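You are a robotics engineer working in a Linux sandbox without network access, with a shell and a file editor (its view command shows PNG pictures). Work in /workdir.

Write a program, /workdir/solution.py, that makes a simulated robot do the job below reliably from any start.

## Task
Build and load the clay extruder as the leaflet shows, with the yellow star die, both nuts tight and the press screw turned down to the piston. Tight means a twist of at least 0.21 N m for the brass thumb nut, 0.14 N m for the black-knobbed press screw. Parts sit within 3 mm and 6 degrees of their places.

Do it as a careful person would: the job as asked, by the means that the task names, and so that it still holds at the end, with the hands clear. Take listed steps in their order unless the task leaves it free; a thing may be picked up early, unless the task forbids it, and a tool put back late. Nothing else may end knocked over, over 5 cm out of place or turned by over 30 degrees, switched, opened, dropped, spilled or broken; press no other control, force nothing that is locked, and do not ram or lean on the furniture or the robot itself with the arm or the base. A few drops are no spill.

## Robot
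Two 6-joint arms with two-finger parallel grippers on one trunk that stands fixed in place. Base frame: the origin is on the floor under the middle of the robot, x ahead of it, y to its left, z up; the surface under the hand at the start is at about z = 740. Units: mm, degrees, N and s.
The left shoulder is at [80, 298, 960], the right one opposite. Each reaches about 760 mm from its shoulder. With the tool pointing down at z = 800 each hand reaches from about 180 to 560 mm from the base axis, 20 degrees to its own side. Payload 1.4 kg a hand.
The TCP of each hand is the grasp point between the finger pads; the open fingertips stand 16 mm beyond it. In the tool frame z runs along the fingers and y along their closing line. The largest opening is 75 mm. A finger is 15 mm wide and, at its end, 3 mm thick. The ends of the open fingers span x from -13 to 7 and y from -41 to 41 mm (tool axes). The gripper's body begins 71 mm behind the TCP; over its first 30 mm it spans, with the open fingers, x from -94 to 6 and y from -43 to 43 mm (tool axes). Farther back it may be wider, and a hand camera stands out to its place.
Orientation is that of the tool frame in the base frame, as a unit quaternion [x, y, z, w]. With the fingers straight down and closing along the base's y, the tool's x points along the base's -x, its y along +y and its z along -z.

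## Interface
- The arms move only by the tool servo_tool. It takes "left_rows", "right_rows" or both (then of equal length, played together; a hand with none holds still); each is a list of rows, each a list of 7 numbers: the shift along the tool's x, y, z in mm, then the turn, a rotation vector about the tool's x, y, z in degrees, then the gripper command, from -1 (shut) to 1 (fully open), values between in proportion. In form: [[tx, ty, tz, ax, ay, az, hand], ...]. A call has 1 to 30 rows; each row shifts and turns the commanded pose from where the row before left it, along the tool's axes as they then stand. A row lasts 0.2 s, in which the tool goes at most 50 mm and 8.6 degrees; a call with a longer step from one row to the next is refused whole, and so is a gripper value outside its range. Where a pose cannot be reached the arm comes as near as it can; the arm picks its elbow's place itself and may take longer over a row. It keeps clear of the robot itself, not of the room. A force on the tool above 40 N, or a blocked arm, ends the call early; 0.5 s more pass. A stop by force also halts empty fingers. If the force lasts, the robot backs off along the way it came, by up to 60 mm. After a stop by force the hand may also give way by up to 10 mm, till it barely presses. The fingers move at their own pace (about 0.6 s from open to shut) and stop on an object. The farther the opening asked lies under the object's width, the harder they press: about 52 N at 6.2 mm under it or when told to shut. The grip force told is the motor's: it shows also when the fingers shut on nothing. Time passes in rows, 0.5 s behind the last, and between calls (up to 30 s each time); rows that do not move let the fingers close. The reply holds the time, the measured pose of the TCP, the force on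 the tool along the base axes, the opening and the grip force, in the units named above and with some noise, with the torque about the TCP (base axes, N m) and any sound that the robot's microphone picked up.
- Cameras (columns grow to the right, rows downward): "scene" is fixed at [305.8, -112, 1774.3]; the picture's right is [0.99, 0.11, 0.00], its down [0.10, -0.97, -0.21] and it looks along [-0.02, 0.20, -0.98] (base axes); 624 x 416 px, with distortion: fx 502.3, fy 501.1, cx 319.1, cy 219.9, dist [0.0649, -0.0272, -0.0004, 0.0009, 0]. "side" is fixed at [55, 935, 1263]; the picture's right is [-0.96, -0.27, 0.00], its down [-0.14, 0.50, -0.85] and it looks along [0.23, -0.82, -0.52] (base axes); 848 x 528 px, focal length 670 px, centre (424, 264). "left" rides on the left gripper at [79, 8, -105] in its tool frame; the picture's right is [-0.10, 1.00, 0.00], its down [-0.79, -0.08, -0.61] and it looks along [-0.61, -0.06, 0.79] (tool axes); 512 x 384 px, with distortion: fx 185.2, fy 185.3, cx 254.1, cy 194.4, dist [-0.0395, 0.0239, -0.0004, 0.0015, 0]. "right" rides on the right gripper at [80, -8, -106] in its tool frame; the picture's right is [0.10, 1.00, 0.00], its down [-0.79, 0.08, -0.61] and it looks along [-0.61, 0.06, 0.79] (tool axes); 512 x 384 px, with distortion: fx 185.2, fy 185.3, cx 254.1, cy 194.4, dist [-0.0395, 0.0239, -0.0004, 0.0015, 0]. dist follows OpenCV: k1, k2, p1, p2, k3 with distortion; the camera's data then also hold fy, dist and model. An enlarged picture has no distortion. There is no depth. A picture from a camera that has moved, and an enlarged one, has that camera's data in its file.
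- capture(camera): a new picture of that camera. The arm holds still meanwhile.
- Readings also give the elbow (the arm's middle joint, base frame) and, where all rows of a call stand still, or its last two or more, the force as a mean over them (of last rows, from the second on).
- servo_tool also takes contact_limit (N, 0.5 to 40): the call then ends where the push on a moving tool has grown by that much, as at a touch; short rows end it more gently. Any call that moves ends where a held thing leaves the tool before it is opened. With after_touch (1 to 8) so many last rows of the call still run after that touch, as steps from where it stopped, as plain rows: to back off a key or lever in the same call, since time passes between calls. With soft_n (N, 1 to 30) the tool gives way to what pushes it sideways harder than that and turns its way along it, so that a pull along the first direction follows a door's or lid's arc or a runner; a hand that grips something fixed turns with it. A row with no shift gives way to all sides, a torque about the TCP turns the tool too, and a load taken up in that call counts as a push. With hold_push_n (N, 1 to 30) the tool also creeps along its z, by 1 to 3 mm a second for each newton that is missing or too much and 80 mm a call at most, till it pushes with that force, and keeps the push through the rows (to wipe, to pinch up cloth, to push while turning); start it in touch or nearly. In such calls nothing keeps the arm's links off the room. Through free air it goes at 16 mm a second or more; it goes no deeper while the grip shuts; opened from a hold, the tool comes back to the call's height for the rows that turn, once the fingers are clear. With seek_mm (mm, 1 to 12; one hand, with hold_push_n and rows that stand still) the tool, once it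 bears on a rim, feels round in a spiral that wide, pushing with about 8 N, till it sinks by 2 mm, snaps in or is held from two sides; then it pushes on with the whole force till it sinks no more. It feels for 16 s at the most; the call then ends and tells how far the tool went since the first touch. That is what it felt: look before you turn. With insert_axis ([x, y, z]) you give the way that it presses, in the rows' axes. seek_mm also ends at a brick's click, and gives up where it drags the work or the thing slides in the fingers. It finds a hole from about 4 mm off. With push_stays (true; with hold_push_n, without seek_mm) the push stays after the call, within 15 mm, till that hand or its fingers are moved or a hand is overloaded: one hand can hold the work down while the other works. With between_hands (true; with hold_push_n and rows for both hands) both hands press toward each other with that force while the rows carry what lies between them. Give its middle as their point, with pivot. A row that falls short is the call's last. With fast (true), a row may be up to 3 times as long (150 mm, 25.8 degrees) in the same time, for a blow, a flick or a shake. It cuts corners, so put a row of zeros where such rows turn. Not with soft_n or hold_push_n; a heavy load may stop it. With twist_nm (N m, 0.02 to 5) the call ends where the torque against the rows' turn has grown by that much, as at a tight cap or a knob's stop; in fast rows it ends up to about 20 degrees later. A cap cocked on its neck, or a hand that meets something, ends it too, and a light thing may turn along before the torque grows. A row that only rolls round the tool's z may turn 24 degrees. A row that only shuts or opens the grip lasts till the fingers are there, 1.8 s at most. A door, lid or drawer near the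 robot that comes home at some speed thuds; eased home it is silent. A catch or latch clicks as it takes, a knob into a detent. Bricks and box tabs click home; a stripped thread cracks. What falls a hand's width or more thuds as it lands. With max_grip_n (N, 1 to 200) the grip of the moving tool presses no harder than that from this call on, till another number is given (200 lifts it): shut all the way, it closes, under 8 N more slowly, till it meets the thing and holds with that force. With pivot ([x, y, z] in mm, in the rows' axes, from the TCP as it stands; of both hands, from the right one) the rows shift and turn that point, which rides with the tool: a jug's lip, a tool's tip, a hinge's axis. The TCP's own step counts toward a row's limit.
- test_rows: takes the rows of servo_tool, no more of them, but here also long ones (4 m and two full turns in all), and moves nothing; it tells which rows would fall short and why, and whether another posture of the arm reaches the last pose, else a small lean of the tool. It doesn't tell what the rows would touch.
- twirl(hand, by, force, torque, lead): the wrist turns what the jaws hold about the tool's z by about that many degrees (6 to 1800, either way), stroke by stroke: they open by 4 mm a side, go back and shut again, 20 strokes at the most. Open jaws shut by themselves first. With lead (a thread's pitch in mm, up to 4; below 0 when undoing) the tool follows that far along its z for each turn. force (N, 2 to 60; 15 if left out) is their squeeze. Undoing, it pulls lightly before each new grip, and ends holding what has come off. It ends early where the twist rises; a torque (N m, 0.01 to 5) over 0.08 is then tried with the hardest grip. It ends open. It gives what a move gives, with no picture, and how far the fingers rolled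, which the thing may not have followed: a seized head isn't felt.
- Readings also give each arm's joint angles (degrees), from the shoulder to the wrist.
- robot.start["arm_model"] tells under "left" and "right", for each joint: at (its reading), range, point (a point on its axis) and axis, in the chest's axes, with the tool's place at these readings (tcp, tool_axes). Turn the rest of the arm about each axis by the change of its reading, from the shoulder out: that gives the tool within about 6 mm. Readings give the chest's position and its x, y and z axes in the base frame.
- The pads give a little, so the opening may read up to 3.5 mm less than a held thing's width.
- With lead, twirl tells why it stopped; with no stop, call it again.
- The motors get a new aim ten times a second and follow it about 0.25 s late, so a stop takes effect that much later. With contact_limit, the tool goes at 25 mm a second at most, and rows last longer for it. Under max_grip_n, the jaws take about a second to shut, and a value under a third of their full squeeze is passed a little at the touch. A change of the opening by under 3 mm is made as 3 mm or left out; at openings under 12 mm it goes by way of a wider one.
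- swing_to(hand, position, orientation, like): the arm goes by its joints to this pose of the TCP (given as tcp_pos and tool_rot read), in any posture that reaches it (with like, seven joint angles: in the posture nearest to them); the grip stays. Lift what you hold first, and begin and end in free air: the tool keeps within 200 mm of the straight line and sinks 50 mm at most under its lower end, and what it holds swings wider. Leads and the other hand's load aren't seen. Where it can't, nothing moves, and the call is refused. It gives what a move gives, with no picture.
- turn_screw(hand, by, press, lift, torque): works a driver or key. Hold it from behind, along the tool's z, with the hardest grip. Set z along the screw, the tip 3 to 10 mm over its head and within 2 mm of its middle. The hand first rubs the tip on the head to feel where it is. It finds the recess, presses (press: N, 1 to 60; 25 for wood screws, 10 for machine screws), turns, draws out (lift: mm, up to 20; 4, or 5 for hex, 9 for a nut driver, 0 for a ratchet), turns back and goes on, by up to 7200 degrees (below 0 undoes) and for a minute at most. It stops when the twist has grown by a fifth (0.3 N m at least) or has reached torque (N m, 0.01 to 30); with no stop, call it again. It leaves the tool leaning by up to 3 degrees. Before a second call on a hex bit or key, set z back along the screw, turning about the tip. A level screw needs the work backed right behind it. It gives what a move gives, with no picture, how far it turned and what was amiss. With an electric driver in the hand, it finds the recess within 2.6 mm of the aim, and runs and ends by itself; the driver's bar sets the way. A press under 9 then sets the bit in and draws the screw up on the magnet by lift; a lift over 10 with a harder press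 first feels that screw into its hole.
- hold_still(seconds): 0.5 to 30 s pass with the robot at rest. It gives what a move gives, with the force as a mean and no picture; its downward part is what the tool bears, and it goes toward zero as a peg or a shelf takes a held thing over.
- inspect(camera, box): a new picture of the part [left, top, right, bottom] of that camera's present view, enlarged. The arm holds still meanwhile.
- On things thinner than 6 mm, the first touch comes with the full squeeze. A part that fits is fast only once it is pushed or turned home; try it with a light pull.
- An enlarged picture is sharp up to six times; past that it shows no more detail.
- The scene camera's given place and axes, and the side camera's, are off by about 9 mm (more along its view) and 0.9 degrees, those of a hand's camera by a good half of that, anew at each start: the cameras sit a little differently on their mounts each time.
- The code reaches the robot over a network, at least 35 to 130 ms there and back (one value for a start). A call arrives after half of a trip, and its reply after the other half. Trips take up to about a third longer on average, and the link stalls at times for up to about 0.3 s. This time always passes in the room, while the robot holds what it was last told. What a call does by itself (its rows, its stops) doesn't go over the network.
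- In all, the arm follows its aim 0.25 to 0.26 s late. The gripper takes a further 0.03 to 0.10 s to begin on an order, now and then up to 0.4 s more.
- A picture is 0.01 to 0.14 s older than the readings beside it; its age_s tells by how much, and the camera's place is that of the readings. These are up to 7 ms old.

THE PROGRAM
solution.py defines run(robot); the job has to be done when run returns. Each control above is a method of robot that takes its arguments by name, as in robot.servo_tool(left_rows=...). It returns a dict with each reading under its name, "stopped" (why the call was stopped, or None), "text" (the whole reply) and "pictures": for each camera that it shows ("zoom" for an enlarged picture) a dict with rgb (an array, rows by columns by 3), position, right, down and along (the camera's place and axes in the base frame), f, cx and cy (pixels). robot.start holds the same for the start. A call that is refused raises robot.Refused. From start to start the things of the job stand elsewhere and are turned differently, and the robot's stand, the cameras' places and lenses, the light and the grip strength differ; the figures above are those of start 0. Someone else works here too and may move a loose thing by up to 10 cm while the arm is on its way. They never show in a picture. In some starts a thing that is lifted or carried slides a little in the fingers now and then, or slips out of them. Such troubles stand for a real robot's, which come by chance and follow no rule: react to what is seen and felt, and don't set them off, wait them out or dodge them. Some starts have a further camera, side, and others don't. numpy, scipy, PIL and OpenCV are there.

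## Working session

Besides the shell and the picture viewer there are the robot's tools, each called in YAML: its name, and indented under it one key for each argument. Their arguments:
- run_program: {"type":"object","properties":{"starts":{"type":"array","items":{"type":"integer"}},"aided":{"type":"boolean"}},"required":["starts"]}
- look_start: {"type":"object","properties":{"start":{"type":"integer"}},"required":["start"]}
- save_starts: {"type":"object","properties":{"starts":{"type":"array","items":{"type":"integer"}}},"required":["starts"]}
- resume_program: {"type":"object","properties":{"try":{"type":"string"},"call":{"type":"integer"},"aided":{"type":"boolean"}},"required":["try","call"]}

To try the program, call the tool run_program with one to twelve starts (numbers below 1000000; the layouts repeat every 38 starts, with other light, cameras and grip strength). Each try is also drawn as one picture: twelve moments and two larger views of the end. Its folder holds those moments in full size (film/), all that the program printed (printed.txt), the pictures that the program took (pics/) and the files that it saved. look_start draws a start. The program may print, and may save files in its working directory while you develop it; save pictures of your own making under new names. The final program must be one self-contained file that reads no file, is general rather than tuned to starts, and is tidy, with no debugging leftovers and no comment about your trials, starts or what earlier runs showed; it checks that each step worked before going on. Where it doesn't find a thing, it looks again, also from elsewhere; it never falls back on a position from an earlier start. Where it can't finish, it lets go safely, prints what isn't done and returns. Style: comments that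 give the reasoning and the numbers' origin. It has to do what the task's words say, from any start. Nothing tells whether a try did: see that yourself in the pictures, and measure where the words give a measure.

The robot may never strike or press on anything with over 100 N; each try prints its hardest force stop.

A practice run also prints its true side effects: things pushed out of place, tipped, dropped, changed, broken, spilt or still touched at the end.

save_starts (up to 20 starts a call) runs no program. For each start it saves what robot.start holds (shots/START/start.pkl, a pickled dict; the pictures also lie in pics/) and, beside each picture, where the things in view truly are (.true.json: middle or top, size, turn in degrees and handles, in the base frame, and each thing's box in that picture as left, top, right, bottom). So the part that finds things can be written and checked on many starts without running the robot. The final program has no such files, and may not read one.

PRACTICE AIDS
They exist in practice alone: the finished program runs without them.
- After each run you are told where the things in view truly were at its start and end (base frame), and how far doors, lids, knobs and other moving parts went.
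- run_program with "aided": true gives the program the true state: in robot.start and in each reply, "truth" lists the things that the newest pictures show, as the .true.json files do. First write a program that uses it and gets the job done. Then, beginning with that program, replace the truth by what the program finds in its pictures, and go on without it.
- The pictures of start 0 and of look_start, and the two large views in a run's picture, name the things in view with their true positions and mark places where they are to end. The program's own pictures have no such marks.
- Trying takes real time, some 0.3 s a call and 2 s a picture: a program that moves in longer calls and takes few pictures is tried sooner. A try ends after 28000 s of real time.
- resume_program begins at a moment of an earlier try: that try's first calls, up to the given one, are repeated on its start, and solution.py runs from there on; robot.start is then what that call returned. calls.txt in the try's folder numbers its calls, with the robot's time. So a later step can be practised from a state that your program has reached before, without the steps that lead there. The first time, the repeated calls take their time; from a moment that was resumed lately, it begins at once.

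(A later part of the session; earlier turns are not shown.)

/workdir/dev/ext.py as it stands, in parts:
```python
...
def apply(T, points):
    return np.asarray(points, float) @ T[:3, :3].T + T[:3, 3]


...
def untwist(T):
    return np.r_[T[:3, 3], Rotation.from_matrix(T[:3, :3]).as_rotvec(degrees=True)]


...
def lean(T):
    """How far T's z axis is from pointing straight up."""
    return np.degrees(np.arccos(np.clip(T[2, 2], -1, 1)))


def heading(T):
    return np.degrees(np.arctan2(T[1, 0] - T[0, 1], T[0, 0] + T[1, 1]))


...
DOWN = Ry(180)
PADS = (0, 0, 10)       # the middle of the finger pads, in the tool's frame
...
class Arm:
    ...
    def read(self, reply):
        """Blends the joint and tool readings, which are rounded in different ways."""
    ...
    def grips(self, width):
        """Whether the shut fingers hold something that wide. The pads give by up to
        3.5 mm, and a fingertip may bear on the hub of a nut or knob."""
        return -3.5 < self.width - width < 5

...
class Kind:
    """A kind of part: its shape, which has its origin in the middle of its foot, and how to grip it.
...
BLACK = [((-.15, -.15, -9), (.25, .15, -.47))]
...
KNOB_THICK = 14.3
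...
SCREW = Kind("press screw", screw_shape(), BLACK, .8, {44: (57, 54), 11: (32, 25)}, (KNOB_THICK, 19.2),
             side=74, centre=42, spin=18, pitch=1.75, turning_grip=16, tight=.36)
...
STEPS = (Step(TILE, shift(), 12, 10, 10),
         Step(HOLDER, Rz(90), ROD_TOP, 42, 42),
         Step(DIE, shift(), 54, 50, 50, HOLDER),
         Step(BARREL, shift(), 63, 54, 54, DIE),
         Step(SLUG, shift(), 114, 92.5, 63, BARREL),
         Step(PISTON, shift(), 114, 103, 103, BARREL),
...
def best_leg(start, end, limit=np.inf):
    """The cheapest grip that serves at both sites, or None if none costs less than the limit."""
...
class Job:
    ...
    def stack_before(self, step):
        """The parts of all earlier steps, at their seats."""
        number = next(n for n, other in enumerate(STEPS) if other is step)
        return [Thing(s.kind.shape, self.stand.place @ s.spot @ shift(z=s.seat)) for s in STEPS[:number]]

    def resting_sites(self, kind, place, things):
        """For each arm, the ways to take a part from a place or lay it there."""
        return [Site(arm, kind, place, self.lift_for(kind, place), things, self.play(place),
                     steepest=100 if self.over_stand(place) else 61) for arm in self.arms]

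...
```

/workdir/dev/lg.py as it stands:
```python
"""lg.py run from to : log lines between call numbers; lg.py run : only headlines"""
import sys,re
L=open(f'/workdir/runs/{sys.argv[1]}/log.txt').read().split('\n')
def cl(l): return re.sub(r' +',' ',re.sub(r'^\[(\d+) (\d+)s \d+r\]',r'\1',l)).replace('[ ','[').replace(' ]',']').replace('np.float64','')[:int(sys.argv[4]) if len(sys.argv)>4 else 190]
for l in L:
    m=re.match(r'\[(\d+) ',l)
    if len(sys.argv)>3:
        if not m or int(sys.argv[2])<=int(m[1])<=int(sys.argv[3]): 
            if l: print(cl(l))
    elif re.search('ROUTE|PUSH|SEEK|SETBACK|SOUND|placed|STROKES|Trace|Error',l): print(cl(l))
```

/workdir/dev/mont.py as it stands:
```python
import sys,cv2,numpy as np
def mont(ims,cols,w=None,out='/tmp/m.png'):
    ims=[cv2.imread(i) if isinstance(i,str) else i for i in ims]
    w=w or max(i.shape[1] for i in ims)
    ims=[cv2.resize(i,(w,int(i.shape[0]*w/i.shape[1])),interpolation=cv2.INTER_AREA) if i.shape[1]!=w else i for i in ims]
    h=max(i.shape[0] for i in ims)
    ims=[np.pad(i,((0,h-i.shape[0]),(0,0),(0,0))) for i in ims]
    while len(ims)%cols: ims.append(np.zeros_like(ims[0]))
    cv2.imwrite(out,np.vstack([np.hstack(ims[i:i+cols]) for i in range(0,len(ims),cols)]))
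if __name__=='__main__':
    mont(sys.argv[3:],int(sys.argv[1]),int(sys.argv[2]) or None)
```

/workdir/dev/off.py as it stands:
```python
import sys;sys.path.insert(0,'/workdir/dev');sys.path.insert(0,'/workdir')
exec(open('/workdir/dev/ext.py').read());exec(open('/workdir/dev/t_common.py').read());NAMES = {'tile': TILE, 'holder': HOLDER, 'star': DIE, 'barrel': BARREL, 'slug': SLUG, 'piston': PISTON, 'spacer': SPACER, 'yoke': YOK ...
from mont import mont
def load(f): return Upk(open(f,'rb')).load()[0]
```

```bash
cd /workdir; ls runs/050_start59/fits | grep -i screw | head; cat > /tmp/t59.py <<'E'
exec(open("/workdir/dev/off.py").read())
for ck in (77,134,1059):
  job=load(f'/workdir/runs/050_start59/ck_{ck}.pkl')
  part=next(p for p in job.loose if p.kind is SCREW); T=part.place
  print(ck, apply(T,SCREW.head), lean(T), heading(T), np.degrees(np.arctan2(T[1,2],T[0,2])))
  for name,things in (('none',[]),('stand',job.built),('clutter',job.clutter),('loose',[t for t in job.loose if t is not part]),('fix',job.fixtures),('all',job.things(part))):
    out=[]
    for w in (44,11,KNOB_THICK):
        s=job.resting_sites(SCREW,T,things)[1]
        s.costs[SCREW.widths!=w]=np.inf
        l=best_leg(s,s,200)
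        out.append(l and (w,round(float(l.cost),1),untwist(SCREW.grips[l.grip]@DOWN)[4].round()))
    print('   ',name,out)
E
python3 /tmp/t59.py
```

```text
0081_26_screw.jpg
0081_26_screw.pkl
0081_27_screw.jpg
0081_27_screw.pkl
0081_28_screw.jpg
0081_28_screw.pkl
0081_29_screw.jpg
0081_29_screw.pkl
77 [  52.44 -145.37   22.1 ] 74.94764691626224 -123.96342910860513 142.74356721267932
    none [(44, 0.8, np.float64(60.0)), (11, 1.2, np.float64(68.0)), (14.3, 18.0, np.float64(127.0))]
    stand [(44, 0.8, np.float64(60.0)), (11, 1.2, np.float64(68.0)), (14.3, 18.0, np.float64(127.0))]
    clutter [(44, 0.8, np.float64(60.0)), (11, 1.2, np.float64(68.0)), (14.3, 18.0, np.float64(127.0))]
    loose [(44, 0.8, np.float64(60.0)), (11, 1.2, np.float64(68.0)), (14.3, 18.0, np.float64(127.0))]
    fix [None, None, (14.3, 26.7, np.float64(127.0))]
    all [None, None, (14.3, 26.7, np.float64(127.0))]
134 [  53.47 -146.88   25.48] 72.94694654881772 -110.24938885372134 147.23545821967213
    none [(44, 0.8, np.float64(60.0)), (11, 1.2, np.float64(68.0)), (14.3, 26.4, np.float64(127.0))]
    stand [(44, 0.8, np.float64(60.0)), (11, 1.2, np.float64(68.0)), (14.3, 26.4, np.float64(127.0))]
    clutter [(44, 0.8, np.float64(60.0)), (11, 1.2, np.float64(68.0)), (14.3, 26.4, np.float64(127.0))]
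    loose [(44, 0.8, np.float64(60.0)), (11, 1.2, np.float64(68.0)), (14.3, 26.4, np.float64(127.0))]
    fix [None, None, None]
    all [None, None, None]
1059 [  53.47 -146.88   25.48] 72.94694654881772 -110.24938885372134 147.23545821967213
    none [(44, 0.8, np.float64(60.0)), (11, 1.2, np.float64(68.0)), (14.3, 26.4, np.float64(127.0))]
    stand [(44, 1.1, np.float64(52.0)), (11, 1.2, np.float64(68.0)), (14.3, 26.4, np.float64(127.0))]
    clutter [(44, 0.8, np.float64(60.0)), (11, 1.2, np.float64(68.0)), (14.3, 26.4, np.float64(127.0))]
    loose [(44, 0.8, np.float64(60.0)), (11, 1.2, np.float64(68.0)), (14.3, 26.4, np.float64(127.0))]
    fix [None, None, None]
    all [None, None, None]
```

```bash
cd /workdir; python3 - <<'E'
import cv2,numpy as np
ims=[cv2.imread(f'runs/050_start59/fits/0081_{k}_screw.jpg') for k in (26,29)]
cv2.imwrite('/tmp/a.png',np.hstack(ims))
print(ims[0].shape)
E
cat src/45_hand.py; sed -n 200,355p src/50_parts.py
```

```text
(384, 512, 3)

# ------------------------------------------------------------ the hand's bulk

# A finger is a wedge, measured in pictures (tool axes): at each z, its back edge's x and its thickness.
FINGER_Z = (-67, -60, -52, -48, -38, -20, 1, 15.7)
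FINGER_BACK = (-97, -97, -97, -80, -60, -40, -20, -6.5)
FINGER_THICK = (25, 25, 22, 21, 17.5, 11, 7, 3)
FINGER_FRONT = 6.3


@lru_cache
def finger_shape(width):
    """Both fingers as stacks of boxes, a little too large, for what they hide."""
    boxes = []
    for z0, z1 in ((-60, -40), (-40, -20), (-20, -2), (-2, 8), (8, 17.5)):
        back, thick = np.interp(z0, FINGER_Z, FINGER_BACK) - 1, np.interp(z0, FINGER_Z, FINGER_THICK) + 2
        front = FINGER_FRONT + 1.5
        boxes += [Box((front - back) / 2, thick / 2, z0, z1, (front + back) / 2, y * (width + thick - 2) / 2)
                  for y in (-1, 1)]
    return Shape(*boxes)


def ball_grid(xs, ys, zs, radius):
    points = np.array(np.meshgrid(xs, ys, zs)).reshape(3, -1).T
    return np.c_[points, np.full(len(points), radius)]


@lru_cache
def hand_balls(width):
    """The hand as balls (x, y, z, radius) in the tool's frame; the fingers' are mere points."""
    balls = []
    for z in np.linspace(FINGER_Z[0], FINGER_Z[-1], 21):
        back, thick = np.interp(z, FINGER_Z, FINGER_BACK), np.interp(z, FINGER_Z, FINGER_THICK)
        xs = np.linspace(back, FINGER_FRONT, int((FINGER_FRONT - back) / 6) + 2)
        for side in (-1, 1):
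            balls.append(ball_grid(xs, side * (width / 2 + thick), z, 0))
            balls.append(ball_grid(xs[[0, -1]], side * (width / 2 + thick * np.array([0, .33, .67])), z, 0))
            balls.append(ball_grid(xs[1:-1:2], side * width / 2, z, 0))
    balls += [ball_grid(np.linspace(-87, 1, 10), np.linspace(-35, 35, 8), (-68, -78), 8),   # body
              ball_grid(-44, 0, np.linspace(-95, -185, 7), 31),                             # motor
              ball_grid(-80, (-12, 12), (-90, -105), 14),                                   # its plug
              ball_grid(np.linspace(-10, 75, 10), (-4, 4), -121, 8),                        # stalk
              ball_grid(88, (-8, 8), -116, 28)]                                             # camera
    return np.vstack(balls)


def arm_balls(frames, width):
    """The hand, the wrist's motors and the forearm as balls, for the arm's true frames."""
    hand = hand_balls(round(width))
    wrist = [apply(frames[4], (68, 0, 0)), *np.linspace(frames[2, :3, 3], frames[3, :3, 3], 5),
             frames[4, :3, 3]]
    return np.vstack([np.c_[apply(frames[6], hand[:, :3]), hand[:, 3]], np.c_[wrist, np.full(7, 45)]])


def clearance(balls, things, enough=30):
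    """The least gap between the balls and the things, counted up to enough."""
    points, radii = balls[:, :3], balls[:, 3]
    least = enough
    for thing in things:
        corners = apply(thing.place, thing.shape.corners)
        outside = np.maximum(corners.min(0) - points, points - corners.max(0))
        near = np.maximum(np.maximum(outside[:, 0], outside[:, 1]), outside[:, 2]) - radii < least
        if near.any():
            least = min(least, (thing.distance(points[near]) - radii[near]).min())
    return least

    cov = carried(spread(.4, 1, .4, .7, 1.5, .8) + spread(slide, 0, slide, 0, swing, 0), pads)
    # A round part may roll a little between the pads as they close, but it keeps its height.
    along = np.cross(pads[:3, 1], (0, 0, 1))
    cov[:3, :3] += np.outer(along, along) * (1.5 if kind.round else .5) ** 2
    return cov + spread(.01, .01, .01, .01, .01, kind.spin)


def find_swung(sight, kind, tool, place):
    """The likeliest place (tool's frame) of a part that has swung far about the line between the pads."""
    hinge, cov = inv(place) @ shift(*PADS), held_doubt(kind, place, 3, 5)
    guesses = [inv(sight.camera) @ tool @ place @ hinge @ Ry(angle) @ inv(hinge) for angle in range(24, 337, 12)]
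    likeliest = best([sight.search(kind.shape, guess, cov, tries=200) for guess in guesses], 2)
    return inv(tool) @ max((sight.find(kind.shape, sight.camera @ T, cov) for T in likeliest), key=evidence).pose


def evidence(found):
    """Chance alone puts a quarter of the edge points on a step. Few things lie upside down."""
    return (found.score - .25) * found.count * (.8 if lean(found.pose) > 135 else 1)


def grid(low, high, step):
    """Points on a level grid, at the height of low."""
    return np.array([(x, y, low[2]) for x, y in product(*(np.arange(low[i], high[i], step) for i in (0, 1)))])


def best(pairs, count):
    """From pairs of merit and item, so many items of the highest merit."""
    return [item for _, item in sorted(pairs, key=lambda pair: -pair[0])[:count]]


def locate(sight, kind, spot, lies, stand, on_top=True, tries=200, keep=3):
    """Fits a part that is seen toward the spot, lying in one of the given ways.

    The spot is the middle of the part's bulk or, if on_top and the part lies flat, of its top.
    """
    shape, eye, to_camera = kind.shape, sight.camera[:3, 3], inv(sight.camera)

    def lay(place, point, through):
        """Slides the point along its line of sight till the part rests."""
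        height = through[2]
        for _ in range(3):
            aim = eye + (through - eye) * (eye[2] - height) / (eye[2] - through[2])
            slack = 4.5 if lean(place) % 180 < 1 else .1
            place = settled(kind, shift(*aim - apply(place, point)) @ place, stand, slack)
            height = apply(place, point)[2]
        return place

    def doubt(place, along, yaw):
        tilt = 3 if lean(place) % 180 > 1 and uneven(kind, place, stand) else 1
        return resting_doubt(kind, place, along, tilt / 3, tilt, yaw)

    def search(place, slack):
        cov = doubt(place, slack, 9)
        if kind is SPACER and on_top and lean(place) > 45:     # a lying tube's spot may be either end
            cov[2, 2] += 25 ** 2
        merit, found = sight.search(shape, to_camera @ place, cov, tries=tries)
        return merit, sight.camera @ found

    tops = [(on_top and lean(T) % 180 < 1) * T[2, :3] * (shape.solids[0].high - kind.head)[2] for T in lies]
    places = best([search(lay(T, kind.head + top, spot), 4) for T, top in zip(lies, tops)], keep)
    # Near a step, a few mm decide whether the part lies level or tips over it.
    tipped = []
    for place in places:
        head, known = apply(place, kind.head), [place]
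        for offset in ((6, 6, 0), (-6, -6, 0), (6, -6, 0), (-6, 6, 0)) if uneven(kind, place, stand) else ():
            other = settled(kind, shift(*offset) @ place, stand)
            if all(norm(other[:3, 2] - T[:3, 2]) > .12 for T in known):
                known.append(other)
                tipped.append(search(other, 5))
    fits = []
    for place in places + best(tipped, keep):
        guess = lay(place, kind.head, apply(place, kind.head))
        guess = guess if norm(guess[:3, 2] - place[:3, 2]) < .2 else place
        fits.append(sight.find(shape, guess, doubt(guess, 2, 5), wide=not on_top))
    return max(fits, key=evidence)


class Relief:
    """The height of the highest known thing over each square of the bench. Nothing stays on a rod's tip."""

    LOW, STEP = np.array([-300, -600]), 2

    def __init__(self, things):
        cells = np.indices((330, 600)).reshape(2, -1).T
        sky = np.c_[self.LOW + self.STEP * cells, np.full(len(cells), 500)]
        heights = np.full(len(cells), TABLE, np.float32)
        for thing in (GROUND, *things):
            near = np.flatnonzero(norm((sky - thing.middle)[:, :2]) < thing.shape.reach)
            start, way = apply(inv(thing.place), sky[near]), 1e-9 - thing.place[2:3, :3]
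            for solid in thing.shape.solids:
                a, b = solid.span(start, way)
                for hole in thing.shape.holes:
                    c, d = hole.span(start, way)
                    a = np.where((c < a + .1) & (d > a), d, a)
                hit = (a < b - .1) & (solid.high[0] - solid.low[0] > 9)
                heights[near[hit]] = np.maximum(heights[near[hit]], 500 - a[hit])
        self.heights = cv2.erode(heights.reshape(330, 600), np.ones((3, 3)))    # a part may lean against a side

    def under(self, points):
        cells = np.clip(np.round((points[..., :2] - self.LOW) / self.STEP).astype(int), 0, (329, 599))
        return self.heights[cells[..., 0], cells[..., 1]]

    def drop(self, kind, axes, spots):
        """The poses of a part that is lowered over each spot, without turning, till it touches."""
        skin = (kind.shape.skin[::len(kind.shape.skin) // 70] - kind.head) @ axes.T
        places = np.tile(pose(axes, -axes @ kind.head), (len(spots), 1, 1))
        places[:, :2, 3] += spots[:, :2]
        places[:, 2, 3] += (self.under(spots[:, None] + skin) - skin[:, 2]).max(1)
        return places

    def bears(self, kind, place):
        """Whether the part would stay so, since no tip of 10 degrees lets it sink by much."""
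        tips = [Rz(yaw) @ Rx(10) @ Rz(-yaw) @ place for yaw in range(0, 360, 45)]
        spot = apply(place, [kind.head])
        heights = [apply(self.drop(kind, T[:3, :3], spot)[0], kind.centre)[2] for T in (place, *tips)]
        return min(heights) > heights[0] - 1.5


def rummage(sights, kind, spots, relief):
    """Fits a part that may lie over any of the spots, at any slant and on top of anything; best fit first.

    In one picture so free a search may take other things' edges for the part's. Pictures
    from several sides agree only on the part itself.
    """
    shape, random = kind.shape, np.random.default_rng(0)
    bare = [Sight(sight.views, sight.camera, sight.doubt, []) for sight in sights]
    spots = spots[np.argsort(norm(spots - spots.mean(0)))]

    def likeliest(sights, places, blur):
        merit = sum(sight.rate(shape, places, blur) for sight in sights)
        return merit.max(), places[merit.argmax()]

    def rested(place):
        return relief.drop(kind, place[:3, :3], apply(place, [kind.head]))[0]

    def doubt(place, along, tilt):
        return resting_doubt(kind, place, along, .7, tilt, tilt)

    slanted = [twist((0, 0, 0, *random.normal(size=3) * 15)) @ T for T in kind.lies * (12 if kind.round else 40)]
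    ways = [T[:3, :3] for T in kind.lies + slanted] + list(Rotation.random(200, 0).as_matrix())
    found = [likeliest(bare, relief.drop(kind, axes, spots), 2.5) for axes in ways]
    for count, along, tilt, blur in ((60, 2, 5, 2), (40, 1.5, 3.5, 1.3), (20, 1, 2, .8), (10, .5, 1, .5)):
        draws = np.vstack([np.zeros(6), random.normal(size=(400, 6))])
        found = [likeliest(sights, T @ twist(draws @ np.linalg.cholesky(doubt(T, along, tilt)).T), blur)
                 for T in (rested(T) if blur > 1 else T for T in best(found, count))]
    fits = []
    for place in best(found, 6):
        if len(sights) == 1:    # one picture tells the distance poorly
            place = sights[0].find(shape, rested(place), doubt(place, 2, 2), wide=True).pose
        seen = [sight.find(shape, place, doubt(place, 1, 2)) for sight in sights]
        count = sum(fit.count for fit in seen)
        score = sum(fit.score * fit.count for fit in seen) / max(count, 1)
        # An unsteady pose is less likely, but the part may lean on a rod.
        fits.append(Fit(kind.flipped(place) if kind.two_ended and lean(place) > 90 else place, seen[0].cov,
                        score * (1 if relief.bears(kind, place) else .8), count / len(seen)))
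    return sorted(fits, key=evidence, reverse=True)
```

View /tmp/a.png

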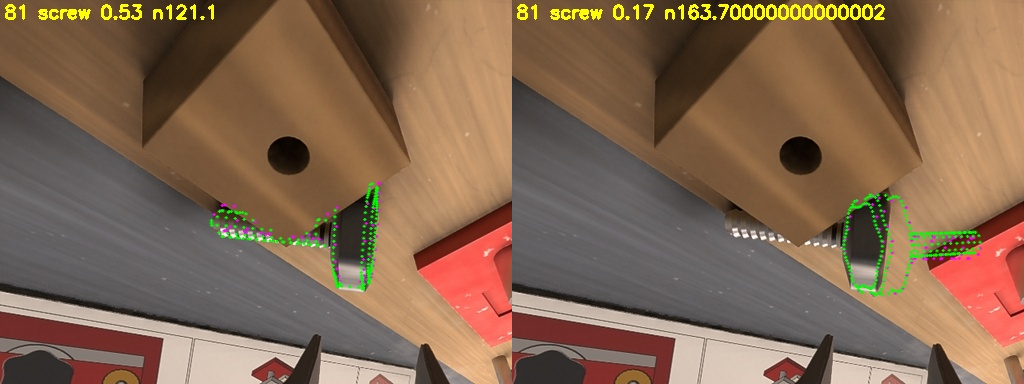

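```bash
cd /workdir; ls shots | sort -n | tr '\n' ' '; echo; cat > /tmp/scr_all.py <<'E'
exec(open("/workdir/dev/off.py").read())
import glob
seen={}
for d in sorted(glob.glob('/workdir/runs/04[67]_start*')+glob.glob('/workdir/runs/050_start*')+glob.glob('/workdir/runs/040_start*')):
    s=int(d.split('start')[1]); L=open(d+'/log.txt').read()
    n=re.findall(r'\[(\d+) [^\]]*\] CHECKPOINT prepared',L)
    if not n: continue
    try: job=load(f'{d}/ck_{n[-1]}.pkl')
    except Exception as e: print(d,e); continue
    part=next((p for p in job.loose if p.kind is SCREW),None)
    routes=[(m[0][0],float(m[1]),m[2],m[3][0]) for m in re.findall(r'ROUTE press screw (\w+) ([\d.]+) ([\d.]+) .* (True|False)',L)]
    if part is None: print(s%38,d[-12:],'none',routes); continue
    T=part.place
    seen.setdefault(s%38,[]).append(f"{d.split('/')[-1]:13} head {apply(T,SCREW.head)[:2].round()} dir {np.degrees(np.arctan2(T[1,2],T[0,2])):.0f} stand {(-job.fixtures[1].place[:2,3]).round()} push {L.count('PUSH press')} {routes}")
for k in sorted(seen):
    for l in seen[k]: print(k,l)
E
python3 /tmp/scr_all.py | cut -c1-210
```

```text
0 1 2 3 4 5 6 7 8 9 10 11 12 13 14 15 16 17 18 19 
0 040_start38   head [ 166. -117.] dir 43 stand [360. 117.] push 0 [('l', 0.96, '44.0', 'F'), ('l', 1.8, '44.0', 'T')]
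0 046_start76   head [ 166. -117.] dir 40 stand [361. 119.] push 0 [('l', 0.84, '44.0', 'F'), ('l', 1.76, '44.0', 'T')]
1 046_start77   head [ 142. -111.] dir -58 stand [457.  19.] push 0 [('r', 1.63, '44.0', 'F'), ('l', 2.38, '44.0', 'T'), ('l', 2.29, '44.0', 'T')]
2 040_start40   head [  15. -266.] dir -83 stand [459. 115.] push 0 [('r', 4.09, '44.0', 'T')]
3 046_start79   head [  66. -143.] dir -15 stand [436.  77.] push 0 [('r', 1.88, '11.0', 'F'), ('r', 3.72, '44.0', 'T')]
4 046_start80   head [ 80. -69.] dir 163 stand [419.  68.] push 0 [('l', 0.57, '44.0', 'F'), ('l', 0.6, '44.0', 'F'), ('r', 2.45, '44.0', 'T')]
5 040_start43   head [  71. -106.] dir 95 stand [531.  70.] push 0 []
5 046_start43   head [  71. -106.] dir 94 stand [533.  70.] push 0 [('r', 2.6, '11.0', 'F'), ('l', 2.62, '44.0', 'T')]
6 040_start44   head [  12. -138.] dir 153 stand [490.  64.] push 0 []
6 040_start6    head [  12. -138.] dir 154 stand [486.  70.] push 0 []
6 046_start82   head [  12. -138.] dir 155 stand [491.  66.] push 0 [('r', 6.89, '44.0', 'T')]
6 047_start120  head [  12. -138.] dir 157 stand [483.  65.] push 0 [('r', 6.66, '44.0', 'T')]
7 040_start45   head [  96. -238.] dir -88 stand [505.  65.] push 0 [('r', 6.16, '14.3', 'F'), ('l', 0.67, '44.0', 'F'), ('l', 2.48, '44.0', 'T')]
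7 046_start83   head [  99. -240.] dir -90 stand [510.  65.] push 0 [('r', 7.58, '11.0', 'F'), ('l', 2.43, '44.0', 'T')]
7 050_start121  head [  98. -239.] dir -87 stand [498.  66.] push 0 [('r', 15.98, '14.3', 'F'), ('r', 6.78, '11.0', 'F'), ('l', 2.39, '44.0', 'T')]
8 040_start46   head [  66. -142.] dir -9 stand [405.  66.] push 0 [('r', 1.92, '11.0', 'F'), ('l', 1.96, '44.0', 'T')]
9 046_start85   head [ 104. -227.] dir -76 stand [405. 113.] push 0 [('r', 0.98, '44.0', 'F'), ('l', 1.88, '44.0', 'T')]
11 040_start49   head [104.  84.] dir 56 stand [444.  69.] push 0 [('l', 6.63, '14.3', 'F'), ('l', 0.82, '44.0', 'F'), ('l', 2.23, '44.0', 'T')]
11 046_start87   head [103.  84.] dir 56 stand [445.  67.] push 0 [('l', 6.4, '14.3', 'F'), ('l', 2.01, '44.0', 'T')]
11 047_start125  head [103.  83.] dir 57 stand [447.  68.] push 0 [('l', 6.55, '14.3', 'F'), ('l', 1.21, '11.0', 'F'), ('l', 2.12, '44.0', 'T')]
11 050_start163  head [103.  83.] dir 57 stand [450.  68.] push 0 [('l', 2.38, '11.0', 'F'), ('l', 2.5, '44.0', 'T')]
12 040_start50   head [91. 66.] dir -64 stand [402.  69.] push 0 [('l', 12.75, '44.0', 'T')]
13 040_start51   head [ -17. -144.] dir -178 stand [425.  19.] push 0 [('l', 5.95, '44.0', 'T')]
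14 040_start52   head [ 169. -240.] dir -50 stand [525. 118.] push 0 [('r', 1.89, '44.0', 'F'), ('r', 6.94, '14.3', 'F'), ('l', 3.2, '44.0', 'T')]
14 046_start52   head [ 170. -237.] dir -42 stand [527. 116.] push 0 [('r', 2.38, '11.0', 'F'), ('r', 7.31, '14.3', 'F'), ('r', 3.7, '44.0', 'T')]
14 046_start90   head [ 175. -236.] dir -42 stand [522. 119.] push 6 [('r', 7.28, '14.3', 'F'), ('r', 5.72, '11.0', 'F'), ('l', 2.97, '44.0', 'F'), ('r', 4.53, '11.0', 'F'), ('r', 8.89, '11.0', 'F')]
14 047_start128  head [ 178. -233.] dir -41 stand [526. 117.] push 0 [('r', 6.48, '14.3', 'F'), ('r', 4.88, '11.0', 'F'), ('l', 2.72, '44.0', 'T'), ('l', 2.49, '44.0', 'T')]
14 050_start166  head [ 178. -234.] dir -41 stand [517. 119.] push 0 [('r', 17.92, '14.3', 'F'), ('r', 3.73, '44.0', 'T')]
15 040_start53   head [  59. -146.] dir -42 stand [410.  22.] push 0 [('r', 2.04, '11.0', 'F'), ('l', 2.19, '44.0', 'T')]
15 047_start129  head [  59. -146.] dir -42 stand [407.  22.] push 0 [('r', 3.9, '11.0', 'F'), ('l', 2.1, '44.0', 'T')]
15 050_start129  head [  59. -146.] dir -42 stand [407.  22.] push 0 [('r', 2.39, '11.0', 'F'), ('l', 2.11, '44.0', 'T')]
16 046_start92   head [ -68. -106.] dir 73 stand [522. 169.] push 0 [('l', 1.12, '11.0', 'F'), ('l', 2.21, '44.0', 'T')]
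20 047_start20   head [ 124. -179.] dir -96 stand [416. 172.] push 0 [('r', 2.55, '11.0', 'F'), ('l', 2.45, '11.0', 'F'), ('l', 2.0, '11.0', 'F'), ('l', 4.65, '11.0', 'F'), ('l', 2.95, '44.0', 'T')]
20 050_start58   head [ 135. -182.] dir -84 stand [418. 175.] push 0 [('r', 0.78, '11.0', 'F'), ('l', 2.61, '44.0', 'T')]
21 047_start21   head [  53. -145.] dir 143 stand [517.  18.] push 0 [('r', 10.7, '14.3', 'F'), ('r', 3.1, '44.0', 'T')]
21 050_start59   head [  52. -145.] dir 143 stand [516.  17.] push 0 [('r', 21.06, '14.3', 'F')]
22 047_start22   head [ 105. -115.] dir 118 stand [399.  68.] push 0 [('r', 1.07, '44.0', 'F'), ('l', 2.09, '44.0', 'T')]
22 050_start60   head [ 105. -115.] dir 118 stand [406.  65.] push 0 [('r', 0.86, '44.0', 'F'), ('l', 2.09, '44.0', 'T')]
23 047_start23   head [ 121. -126.] dir 31 stand [357.  71.] push 0 []
23 050_start23   head [ 121. -126.] dir 31 stand [359.  71.] push 0 [('r', 0.43, '44.0', 'F'), ('l', 2.08, '44.0', 'T'), ('r', 4.26, '44.0', 'F'), ('r', 2.68, '44.0', 'T')]
24 047_start24   head [  -2. -202.] dir 5 stand [418. 117.] push 0 [('r', 9.42, '44.0', 'T')]
24 050_start62   head [  -2. -202.] dir 4 stand [415. 119.] push 0 [('r', 9.6, '44.0', 'T')]
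25 047_start25   head [131. -53.] dir -3 stand [455.  68.] push 1 [('r', 8.94, '14.3', 'F'), ('l', 1.86, '44.0', 'T'), ('r', 2.8, '44.0', 'T'), ('l', 3.59, '44.0', 'T'), ('l', 0.85, '44.0', 'T'), ('r', 1.57, '1
25 050_start25   head [130. -52.] dir -3 stand [455.  69.] push 1 [('r', 17.56, '14.3', 'F'), ('l', 1.99, '44.0', 'T')]
26 047_start26   head [  19. -138.] dir 57 stand [466.   9.] push 0 [('r', 1.64, '44.0', 'F'), ('r', 5.65, '14.3', 'F'), ('r', 2.61, '44.0', 'T')]
26 050_start64   head [  29. -143.] dir 45 stand [459.  10.] push 0 [('r', 4.57, '44.0', 'F'), ('r', 2.63, '44.0', 'T')]
27 047_start27   head [ 128. -133.] dir -6 stand [483.  16.] push 0 [('r', 0.79, '44.0', 'F'), ('l', 2.42, '44.0', 'T')]
27 050_start65   head [ 128. -132.] dir -11 stand [478.  18.] push 0 [('r', 0.8, '44.0', 'F'), ('l', 2.43, '44.0', 'T')]
```

```bash
cd /workdir; grep -n "PADS" src/*.py | head -5; sed -n 1,84p src/10_poses.py | grep -n "LOWEST\|HIGHEST\|STRAIGHT\|SHOULDERS\|def " ; grep -n "def screw_shape" -A14 src/20_shapes.py; sed -n 1,95p src/40_arm.py
```

```text
src/40_arm.py:11:PADS = (0, 0, 10)       # the middle of the finger pads, in the tool's frame
src/40_arm.py:248:        path = [self.command] + [self.lead(q, step) + self.bend(q, (0, 0, -push), PADS)
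src/50_parts.py:32:            dip = (FINGER_Z[-1] - PADS[2]) * np.cos(corner) + FINGER_FRONT * np.sin(corner)
src/50_parts.py:43:            tool, hand = at @ shift(z=-PADS[2]), hand_balls(round(width) + 6)
src/50_parts.py:199:    pads = inv(place) @ shift(*PADS)
4:def pose(axes=np.eye(3), at=(0, 0, 0)):
10:def shift(x=0, y=0, z=0):
14:def turn(i, j, degrees):
23:def Rx(degrees):
27:def Ry(degrees):
31:def Rz(degrees):
35:def inv(T):
39:def apply(T, points):
43:def twist(x):
52:def untwist(T):
56:def adjoint(T):
64:def carried(cov, T):
68:def spread(*sigmas):
73:def norm(v):
77:def lean(T):
82:def heading(T):
239:def screw_shape():
240-    s = Shape(Cylinder(20.5, 57.7, 72), Cylinder(5, 0, 53), Cylinder(11, 53, 57.7))
241-    s.wall(5.4, 2, 52).circle(3.7, 0, weight=.3).circle(9, 53.2, weight=.3).wall(22.3, 57.7, 69.5)
242-    a = np.arange(60) * np.pi / 30
243-    out, along = np.c_[np.cos(a), np.sin(a), 0 * a], np.c_[-np.sin(a), np.cos(a), 0 * a]
244-    for z in 3.3 + 4 * np.arange(12):       # the thread's crests
245-        s.curve(5.5 * out[::6] + (0, 0, z), along[::6], .7)
246-    for z, radius, face in ((72, 18.7, 1), (69.5, 21.7, 1), (57.7, 21.7, -1)):      # the six-lobed knob
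247-        s.rim((radius + 1.3 * np.cos(6 * a))[:, None] * out + (0, 0, z), face)
248-    return s
249-
250-
251-STAND, BENCH = stand_shape(), bench_shape()
252-GROUND = Thing(Shape(BOARD, Box(900, 900, TABLE - 50, TABLE)))
253-# The leaflet is an A3 card that leans back by 30 degrees; its origin is the middle of its foot.

# ------------------------------------------------------------------- the arms

# The links' lengths and the joints' ranges are those of robot.start["arm_model"].
SHOULDERS = {"left": shift(60, 300, 960), "right": shift(60, -300, 960)}
UPPER, FORE, WRIST, HAND = 264, (245, 0, 60), 74, (-44, 0, -166.3)
LOWEST = np.array([-140, -88, -66, -178, -88, -118.])
HIGHEST = np.array([140, 118, 85, -2, 88, 118.])
STRAIGHT = -76.2        # the elbow's angle with the arm at full stretch
DOWN = Ry(180)
PADS = (0, 0, 10)       # the middle of the finger pads, in the tool's frame


def links(q):
    """The frames of the six joints and of the tool, from the shoulder's frame."""
    frames = [Rz(q[0])]
    for step in (shift(20) @ Ry(q[1]), shift(z=UPPER) @ Ry(q[2]), shift(*FORE) @ Ry(q[3]),
                 shift(z=-WRIST) @ Rx(q[4]), Rz(q[5]), shift(*HAND) @ DOWN):
        frames.append(frames[-1] @ step)
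    return np.array(frames)


def joint_axes(frames):
    return frames[np.arange(6), :3, [2, 1, 1, 1, 0, 2]]


def jacobian_at(frames, T):
    """The twist of T, in its own axes, for a degree of each joint."""
    axes = joint_axes(frames)
    sweep = np.radians(np.cross(axes, T[:3, 3] - frames[:6, :3, 3]))
    return np.c_[sweep @ T[:3, :3], axes @ T[:3, :3]].T


def joints_for(T):
    """The joint angles for a tool pose or a stack of them; not a number beyond reach."""
    axes = T[..., :3, :3] @ DOWN[:3, :3]
    wrist = T[..., :3, 3] - axes @ HAND
    swing = np.arctan2(wrist[..., 1], wrist[..., 0])
    c, s = np.cos(swing)[..., None], np.sin(swing)[..., None]
    out, side = c * axes[..., 0, :] + s * axes[..., 1, :], c * axes[..., 1, :] - s * axes[..., 0, :]
    pitch = np.arctan2(out[..., 2], axes[..., 2, 2])
    x = norm(wrist[..., :2]) - 20 + WRIST * np.sin(pitch)
    z = wrist[..., 2] + WRIST * np.cos(pitch)
    fore = norm(FORE)
    cosine = (x * x + z * z - UPPER ** 2 - fore ** 2) / (2 * UPPER * fore)
    bend = np.arccos(np.where(abs(cosine) < 1, cosine, np.nan))
    shoulder = np.arctan2(x, z) - np.arctan2(fore * np.sin(bend), UPPER + fore * cosine)
    elbow = bend - np.arctan2(FORE[0], FORE[2])
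    return np.degrees(np.stack([swing, shoulder, elbow, pitch - shoulder - elbow,
                                -np.arcsin(np.clip(side[..., 2], -1, 1)),
                                np.arctan2(side[..., 0], side[..., 1])], -1))


def room(q):
    """How far the joints are from the nearest end of their ranges; negative beyond reach."""
    return np.nan_to_num(np.minimum(q - LOWEST, HIGHEST - q).min(-1), nan=-99)


def weight_torques(frames):
    """The torques (N m) of the links' weight, from rough masses (kg) of an arm of this size."""
    at, axes = frames[:, :3, 3], joint_axes(frames)
    masses = np.array([1.3, 1, .45, .4, .35, .6])
    places = np.array([(at[1] + at[2]) / 2, (at[2] + at[3]) / 2, at[3], at[4],
                       *apply(frames[6], [(-44, 0, -130), (-35, 0, -75)])])
    borne = np.array([2, 3, 3, 4, 5, 6]) > np.arange(6)[:, None]
    moments = (borne * masses) @ places - (borne @ masses)[:, None] * at[:6]
    return (np.cross(moments, [0, 0, -9.81e-3]) * axes).sum(1)


class Calibration:
    """Where an arm truly is for given readings.

    Five groups of six numbers explain the difference to about 0.3 mm: the joints'
    zero errors, their sag per N m of weight, their flex per degree that they trail
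    the command, and twists of the shoulder and of the camera on its mount.
    """
    USUAL = np.r_[np.zeros(6), 0, .04, 0, .3, .7, 0, .35, .06, .04, .06, .22, .15, np.zeros(12)]
    SIGMA = np.r_[np.full(6, 2.5), .01, .03, .03, .25, .4, .1, .12, .05, .05, .08, .1, .1,
                  15, 15, 15, 1.2, 1.2, 1.2, 6, 6, 8, .6, .6, .6]
    REST = spread(.35, .08)     # what the model leaves unexplained at the camera

    def __init__(self, shoulder, mount):
        self.given_shoulder, self.given_mount = shoulder, mount
        self.values, self.cov = self.USUAL.copy(), np.diag(self.SIGMA ** 2)
        self.records = []
        self.update()

    def update(self):
        self.zero, self.sag, self.flex, at_shoulder, at_mount = self.values.reshape(5, 6)
        self.shoulder = self.given_shoulder @ twist(at_shoulder)
        self.mount = self.given_mount @ twist(at_mount)

    def error(self, q, trail):
        return self.zero + self.sag * weight_torques(links(q)) + self.flex * trail
```

```bash
cd /workdir; cat > /tmp/tshaft.py <<'E'
exec(open("/workdir/dev/off.py").read())
K2 = Kind("press screw", SCREW.shape, BLACK, .8, {44: (57, 54), 11: (32, 25, 18, 11, 4)}, (KNOB_THICK, 19.2),
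             side=74, centre=42, spin=18, pitch=1.75, turning_grip=16, tight=.36)
padz=np.array([apply(g,PADS)[2] for g in K2.grips])
def costs(job,T,things):
    out=[]
    for mask in (K2.widths==44,(K2.widths==11)&(padz>28),(K2.widths==11)&(padz<=28),K2.widths==KNOB_THICK):
        b=99
        for s in job.resting_sites(K2,T,things):
            s.costs[~mask]=np.inf
            l=best_leg(s,s,60)
            if l: b=min(b,l.cost)
        out.append(round(float(b),1))
    return out
if __name__=='__main__':
  for d in sys.argv[1:]:
    L=open(f'/workdir/runs/{d}/log.txt').read()
    n=re.findall(r'\[(\d+) [^\]]*\] CHECKPOINT prepared',L)[-1]
    job=load(f'/workdir/runs/{d}/ck_{n}.pkl')
    part=next(p for p in job.loose if p.kind is SCREW); T=part.place
    print(d,apply(T,SCREW.head).round(),costs(job,T,job.things(part)),flush=True)
E
python3 /tmp/tshaft.py 050_start59 047_start21 050_start121 040_start45 050_start163 040_start49 050_start166 046_start90 050_start25 047_start25 047_start26
```

```text
050_start59 [  52. -145.   22.] [99.0, 99.0, 99.0, 16.7]
047_start21 [  53. -145.   23.] [99.0, 99.0, 99.0, 15.9]
050_start121 [  98. -239.   22.] [1.9, 99.0, 99.0, 10.4]
040_start45 [  96. -238.   23.] [3.3, 99.0, 99.0, 10.2]
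050_start163 [103.  83.  22.] [1.0, 3.9, 5.8, 5.7]
040_start49 [104.  84.  22.] [1.1, 3.4, 5.6, 5.8]
050_start166 [ 178. -234.   10.] [99.0, 99.0, 99.0, 10.1]
046_start90 [ 175. -236.   10.] [99.0, 99.0, 99.0, 9.2]
050_start25 [130. -52.  10.] [99.0, 99.0, 99.0, 99.0]
047_start25 [131. -53.  10.] [99.0, 99.0, 99.0, 99.0]
047_start26 [  19. -138.   24.] [1.6, 11.2, 11.1, 5.6]
```

```bash
cd /workdir; python3 dev/lg.py 050_start121 | grep -v "change\|drift" | cut -c1-170 | tail -12;  cat > /tmp/tshaft2.py <<'E'
exec(open("/tmp/tshaft.py").read().split("if __name__")[0])
for d in sys.argv[1:]:
    L=open(f'/workdir/runs/{d}/log.txt').read()
    n=re.findall(r'\[(\d+) [^\]]*\] CHECKPOINT prepared',L)[-1]
    job=load(f'/workdir/runs/{d}/ck_{n}.pkl')
    part=next(p for p in job.loose if p.kind is SCREW); T=part.place
    later=[*job.fixtures, *job.clutter, job.stand, *job.stack_before(STEPS[-1])]
    print(d,apply(T,SCREW.head).round(),'now',costs(job,T,job.things(part)),'later',costs(job,T,later),flush=True)
    n=re.findall(r'\[(\d+) [^\]]*\] CHECKPOINT thumb nut',L)[-1]
    job=load(f'/workdir/runs/{d}/ck_{n}.pkl')
    part=next(p for p in job.loose if p.kind is SCREW); T=part.place
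    print('     end',apply(T,SCREW.head).round(),'now',costs(job,T,job.things(part)),flush=True)
E
python3 /tmp/tshaft2.py 050_start121 040_start45 046_start83
```

```text
458 ROUTE thumb nut left 1.28 29 [-5. 0. 21.75 0. -30. 0.] [-3.22 58.8 167.01] True
488 placed thumb nut 39.6 0.74 190.4 [0.78 -0.53 -0.15 -0.14 0.33 -24.7]
489 STROKES left 4.29 [-3.83 0. 21.92 0. -22.5 0.] 45
615 ROUTE thumb nut right 2.07 29 [-6.09 0. 21.29 0. -37.5 0.] [-4.68 -61.13 166.74] True
642 placed thumb nut 42.4 0.7 201.6 [1.02 -0.11 -0.2 0.28 0.2 19.88]
643 STROKES left 9.26 [-7.07 0. 20.56 0. -45. 0.] 30
790 ROUTE press screw right 15.98 14.3 [0. 29.2 64.85 -90. -0. 0.] [-135.9 -274.8 49.29] False
799 SETBACK the right arm was stopped: stopped in row 6 (right hand): the held thing left the tool; the commanded pose is now the measured one
814 ROUTE press screw right 6.78 11.0 [8.66 0. 38.49 0. 60. 0.] [-164.3 102.42 22.06] False
837 ROUTE press screw left 2.39 44.0 [-6.09 0. 73.29 0. -37.5 0.] [-5.45 2.09 212.04] True
874 placed press screw 56.8 0.61 301.8 [0.12 0.11 -1.26 0.52 0.51 -25.54]
875 STROKES left 3.63 [-7.07 0. 72.56 0. -45. 0.] 30
050_start121 [  98. -239.   22.] now [1.9, 99.0, 99.0, 10.4] later [1.9, 99.0, 99.0, 10.4]
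     end [ 127. -242.   10.] now [99.0, 99.0, 99.0, 6.5]
040_start45 [  96. -238.   23.] now [3.3, 99.0, 99.0, 10.2] later [3.3, 99.0, 99.0, 10.2]
     end [ 125. -242.   12.] now [99.0, 99.0, 99.0, 6.9]
046_start83 [  99. -240.   22.] now [2.4, 99.0, 99.0, 15.7] later [2.4, 99.0, 99.0, 15.7]
     end [ 172. -215.   10.] now [99.0, 13.1, 99.0, 7.9]
```

```bash
cd /workdir; for d in 050_start121 040_start45 046_start83 050_start64 047_start20 050_start58 046_start90; do echo == $d; grep -o "^\[[0-9]* [0-9]*s.*change press screw [0-9.]*\|^\[[0-9]* [0-9]*s .*SURVEY.*" runs/$d/log.txt | sed -E "s/(SURVEY).*('press screw', [^)]*\), [0-9]*).*/\1 \2/" | cut -c1-100 | head -9; done
```

```text
== 050_start121
[15 8s 44r] SURVEY 'press screw', array([  94., -177.,    5.]), 75
[76 93s 135r]    change press screw 0.0
[119 153s 247r]    change press screw 0.91
[130 153s 255r]    change press screw 0.92
[130 153s 257r] SURVEY 'press screw', array([ 115., -181.,   -5.]), 77
[183 224s 357r]    change press screw 0.0
[226 278s 430r]    change press screw 0.0
[268 331s 512r]    change press screw 0.0
[308 381s 583r]    change press screw 0.0
== 040_start45
[15 8s 42r] SURVEY 'press screw', array([  94., -175.,    7.]), 76
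[66 88s 114r]    change press screw 0.0
[114 150s 188r]    change press screw 0.9
[125 150s 194r]    change press screw 0.91
[125 150s 197r] SURVEY 'press screw', array([ 111., -181.,   -4.]), 76
[166 215s 279r]    change press screw 0.0
[185 236s 297r]    change press screw 0.0
[185 236s 298r] SURVEY 'press screw', array([ 111., -181.,   -4.]), 76
[229 294s 358r]    change press screw 0.0
== 046_start83
[15 7s 37r] SURVEY 'press screw', array([  99., -177.,    4.]), 74
[66 86s 117r]    change press screw 0.0
[109 145s 195r]    change press screw 0.8
[120 145s 202r]    change press screw 0.82
[120 145s 202r] SURVEY 'press screw', array([ 121., -178.,   -7.]), 75
[158 211s 292r]    change press screw 0.0
[200 266s 360r]    change press screw 0.0
[239 320s 428r]    change press screw 0.0
[276 372s 490r]    change press screw 0.0
== 050_start64
[15 8s 75r] SURVEY 'press screw', array([ -14., -187.,    4.]), 74
[66 105s 171r]    change press screw 0.0
[131 206s 325r]    change press screw 0.77
[142 206s 332r]    change press screw 0.77
[142 206s 337r] SURVEY 'press screw', array([-164., -291.,    5.]), 75
[188 276s 428r]    change press screw 0.0
[219 312s 480r]    change press screw 0.0
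[219 312s 480r] SURVEY 'press screw', array([-164., -291.,    5.]), 75
[278 412s 624r]    change press screw 0.0
== 047_start20
[15 7s 54r] SURVEY 'press screw', array([ 130., -119.,  -12.]), 68
[69 89s 141r]    change press screw 0.0
[115 155s 234r]    change press screw 0.0
[157 217s 327r]    change press screw 0.0
[224 307s 485r]    change press screw 0.0
[260 356s 545r]    change press screw 0.0
[284 379s 569r]    change press screw 0.0
[284 379s 570r] SURVEY 'press screw', array([ 130., -119.,  -12.]), 68
[317 426s 615r]    change press screw 0.0
== 050_start58
[15 8s 50r] SURVEY 'press screw', array([ 129., -120.,   -8.]), 73
[66 94s 138r]    change press screw 0.0
[110 156s 236r]    change press screw 0.0
[154 219s 334r]    change press screw 0.0
[193 272s 403r]    change press screw 0.0
[232 323s 484r]    change press screw 0.0
[269 373s 554r]    change press screw 0.0
[302 417s 631r]    change press screw 0.0
[336 464s 728r]    change press screw 0.0
== 046_start90
[15 8s 22r] SURVEY 'press screw', array([ 129., -194.,   -7.]), 75
[72 82s 108r]    change press screw 0.0
[83 82s 116r]    change press screw 0.0
[83 82s 116r] SURVEY 'press screw', array([ 129., -194.,   -7.]), 75
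[131 145s 199r]    change press screw 0.0
[178 199s 269r]    change press screw 0.0
[178 199s 269r] SURVEY 'press screw', array([ 129., -194.,   -7.]), 75
[190 260s 336r]    change press screw 0.0
[231 312s 403r]    change press screw 0.0
```

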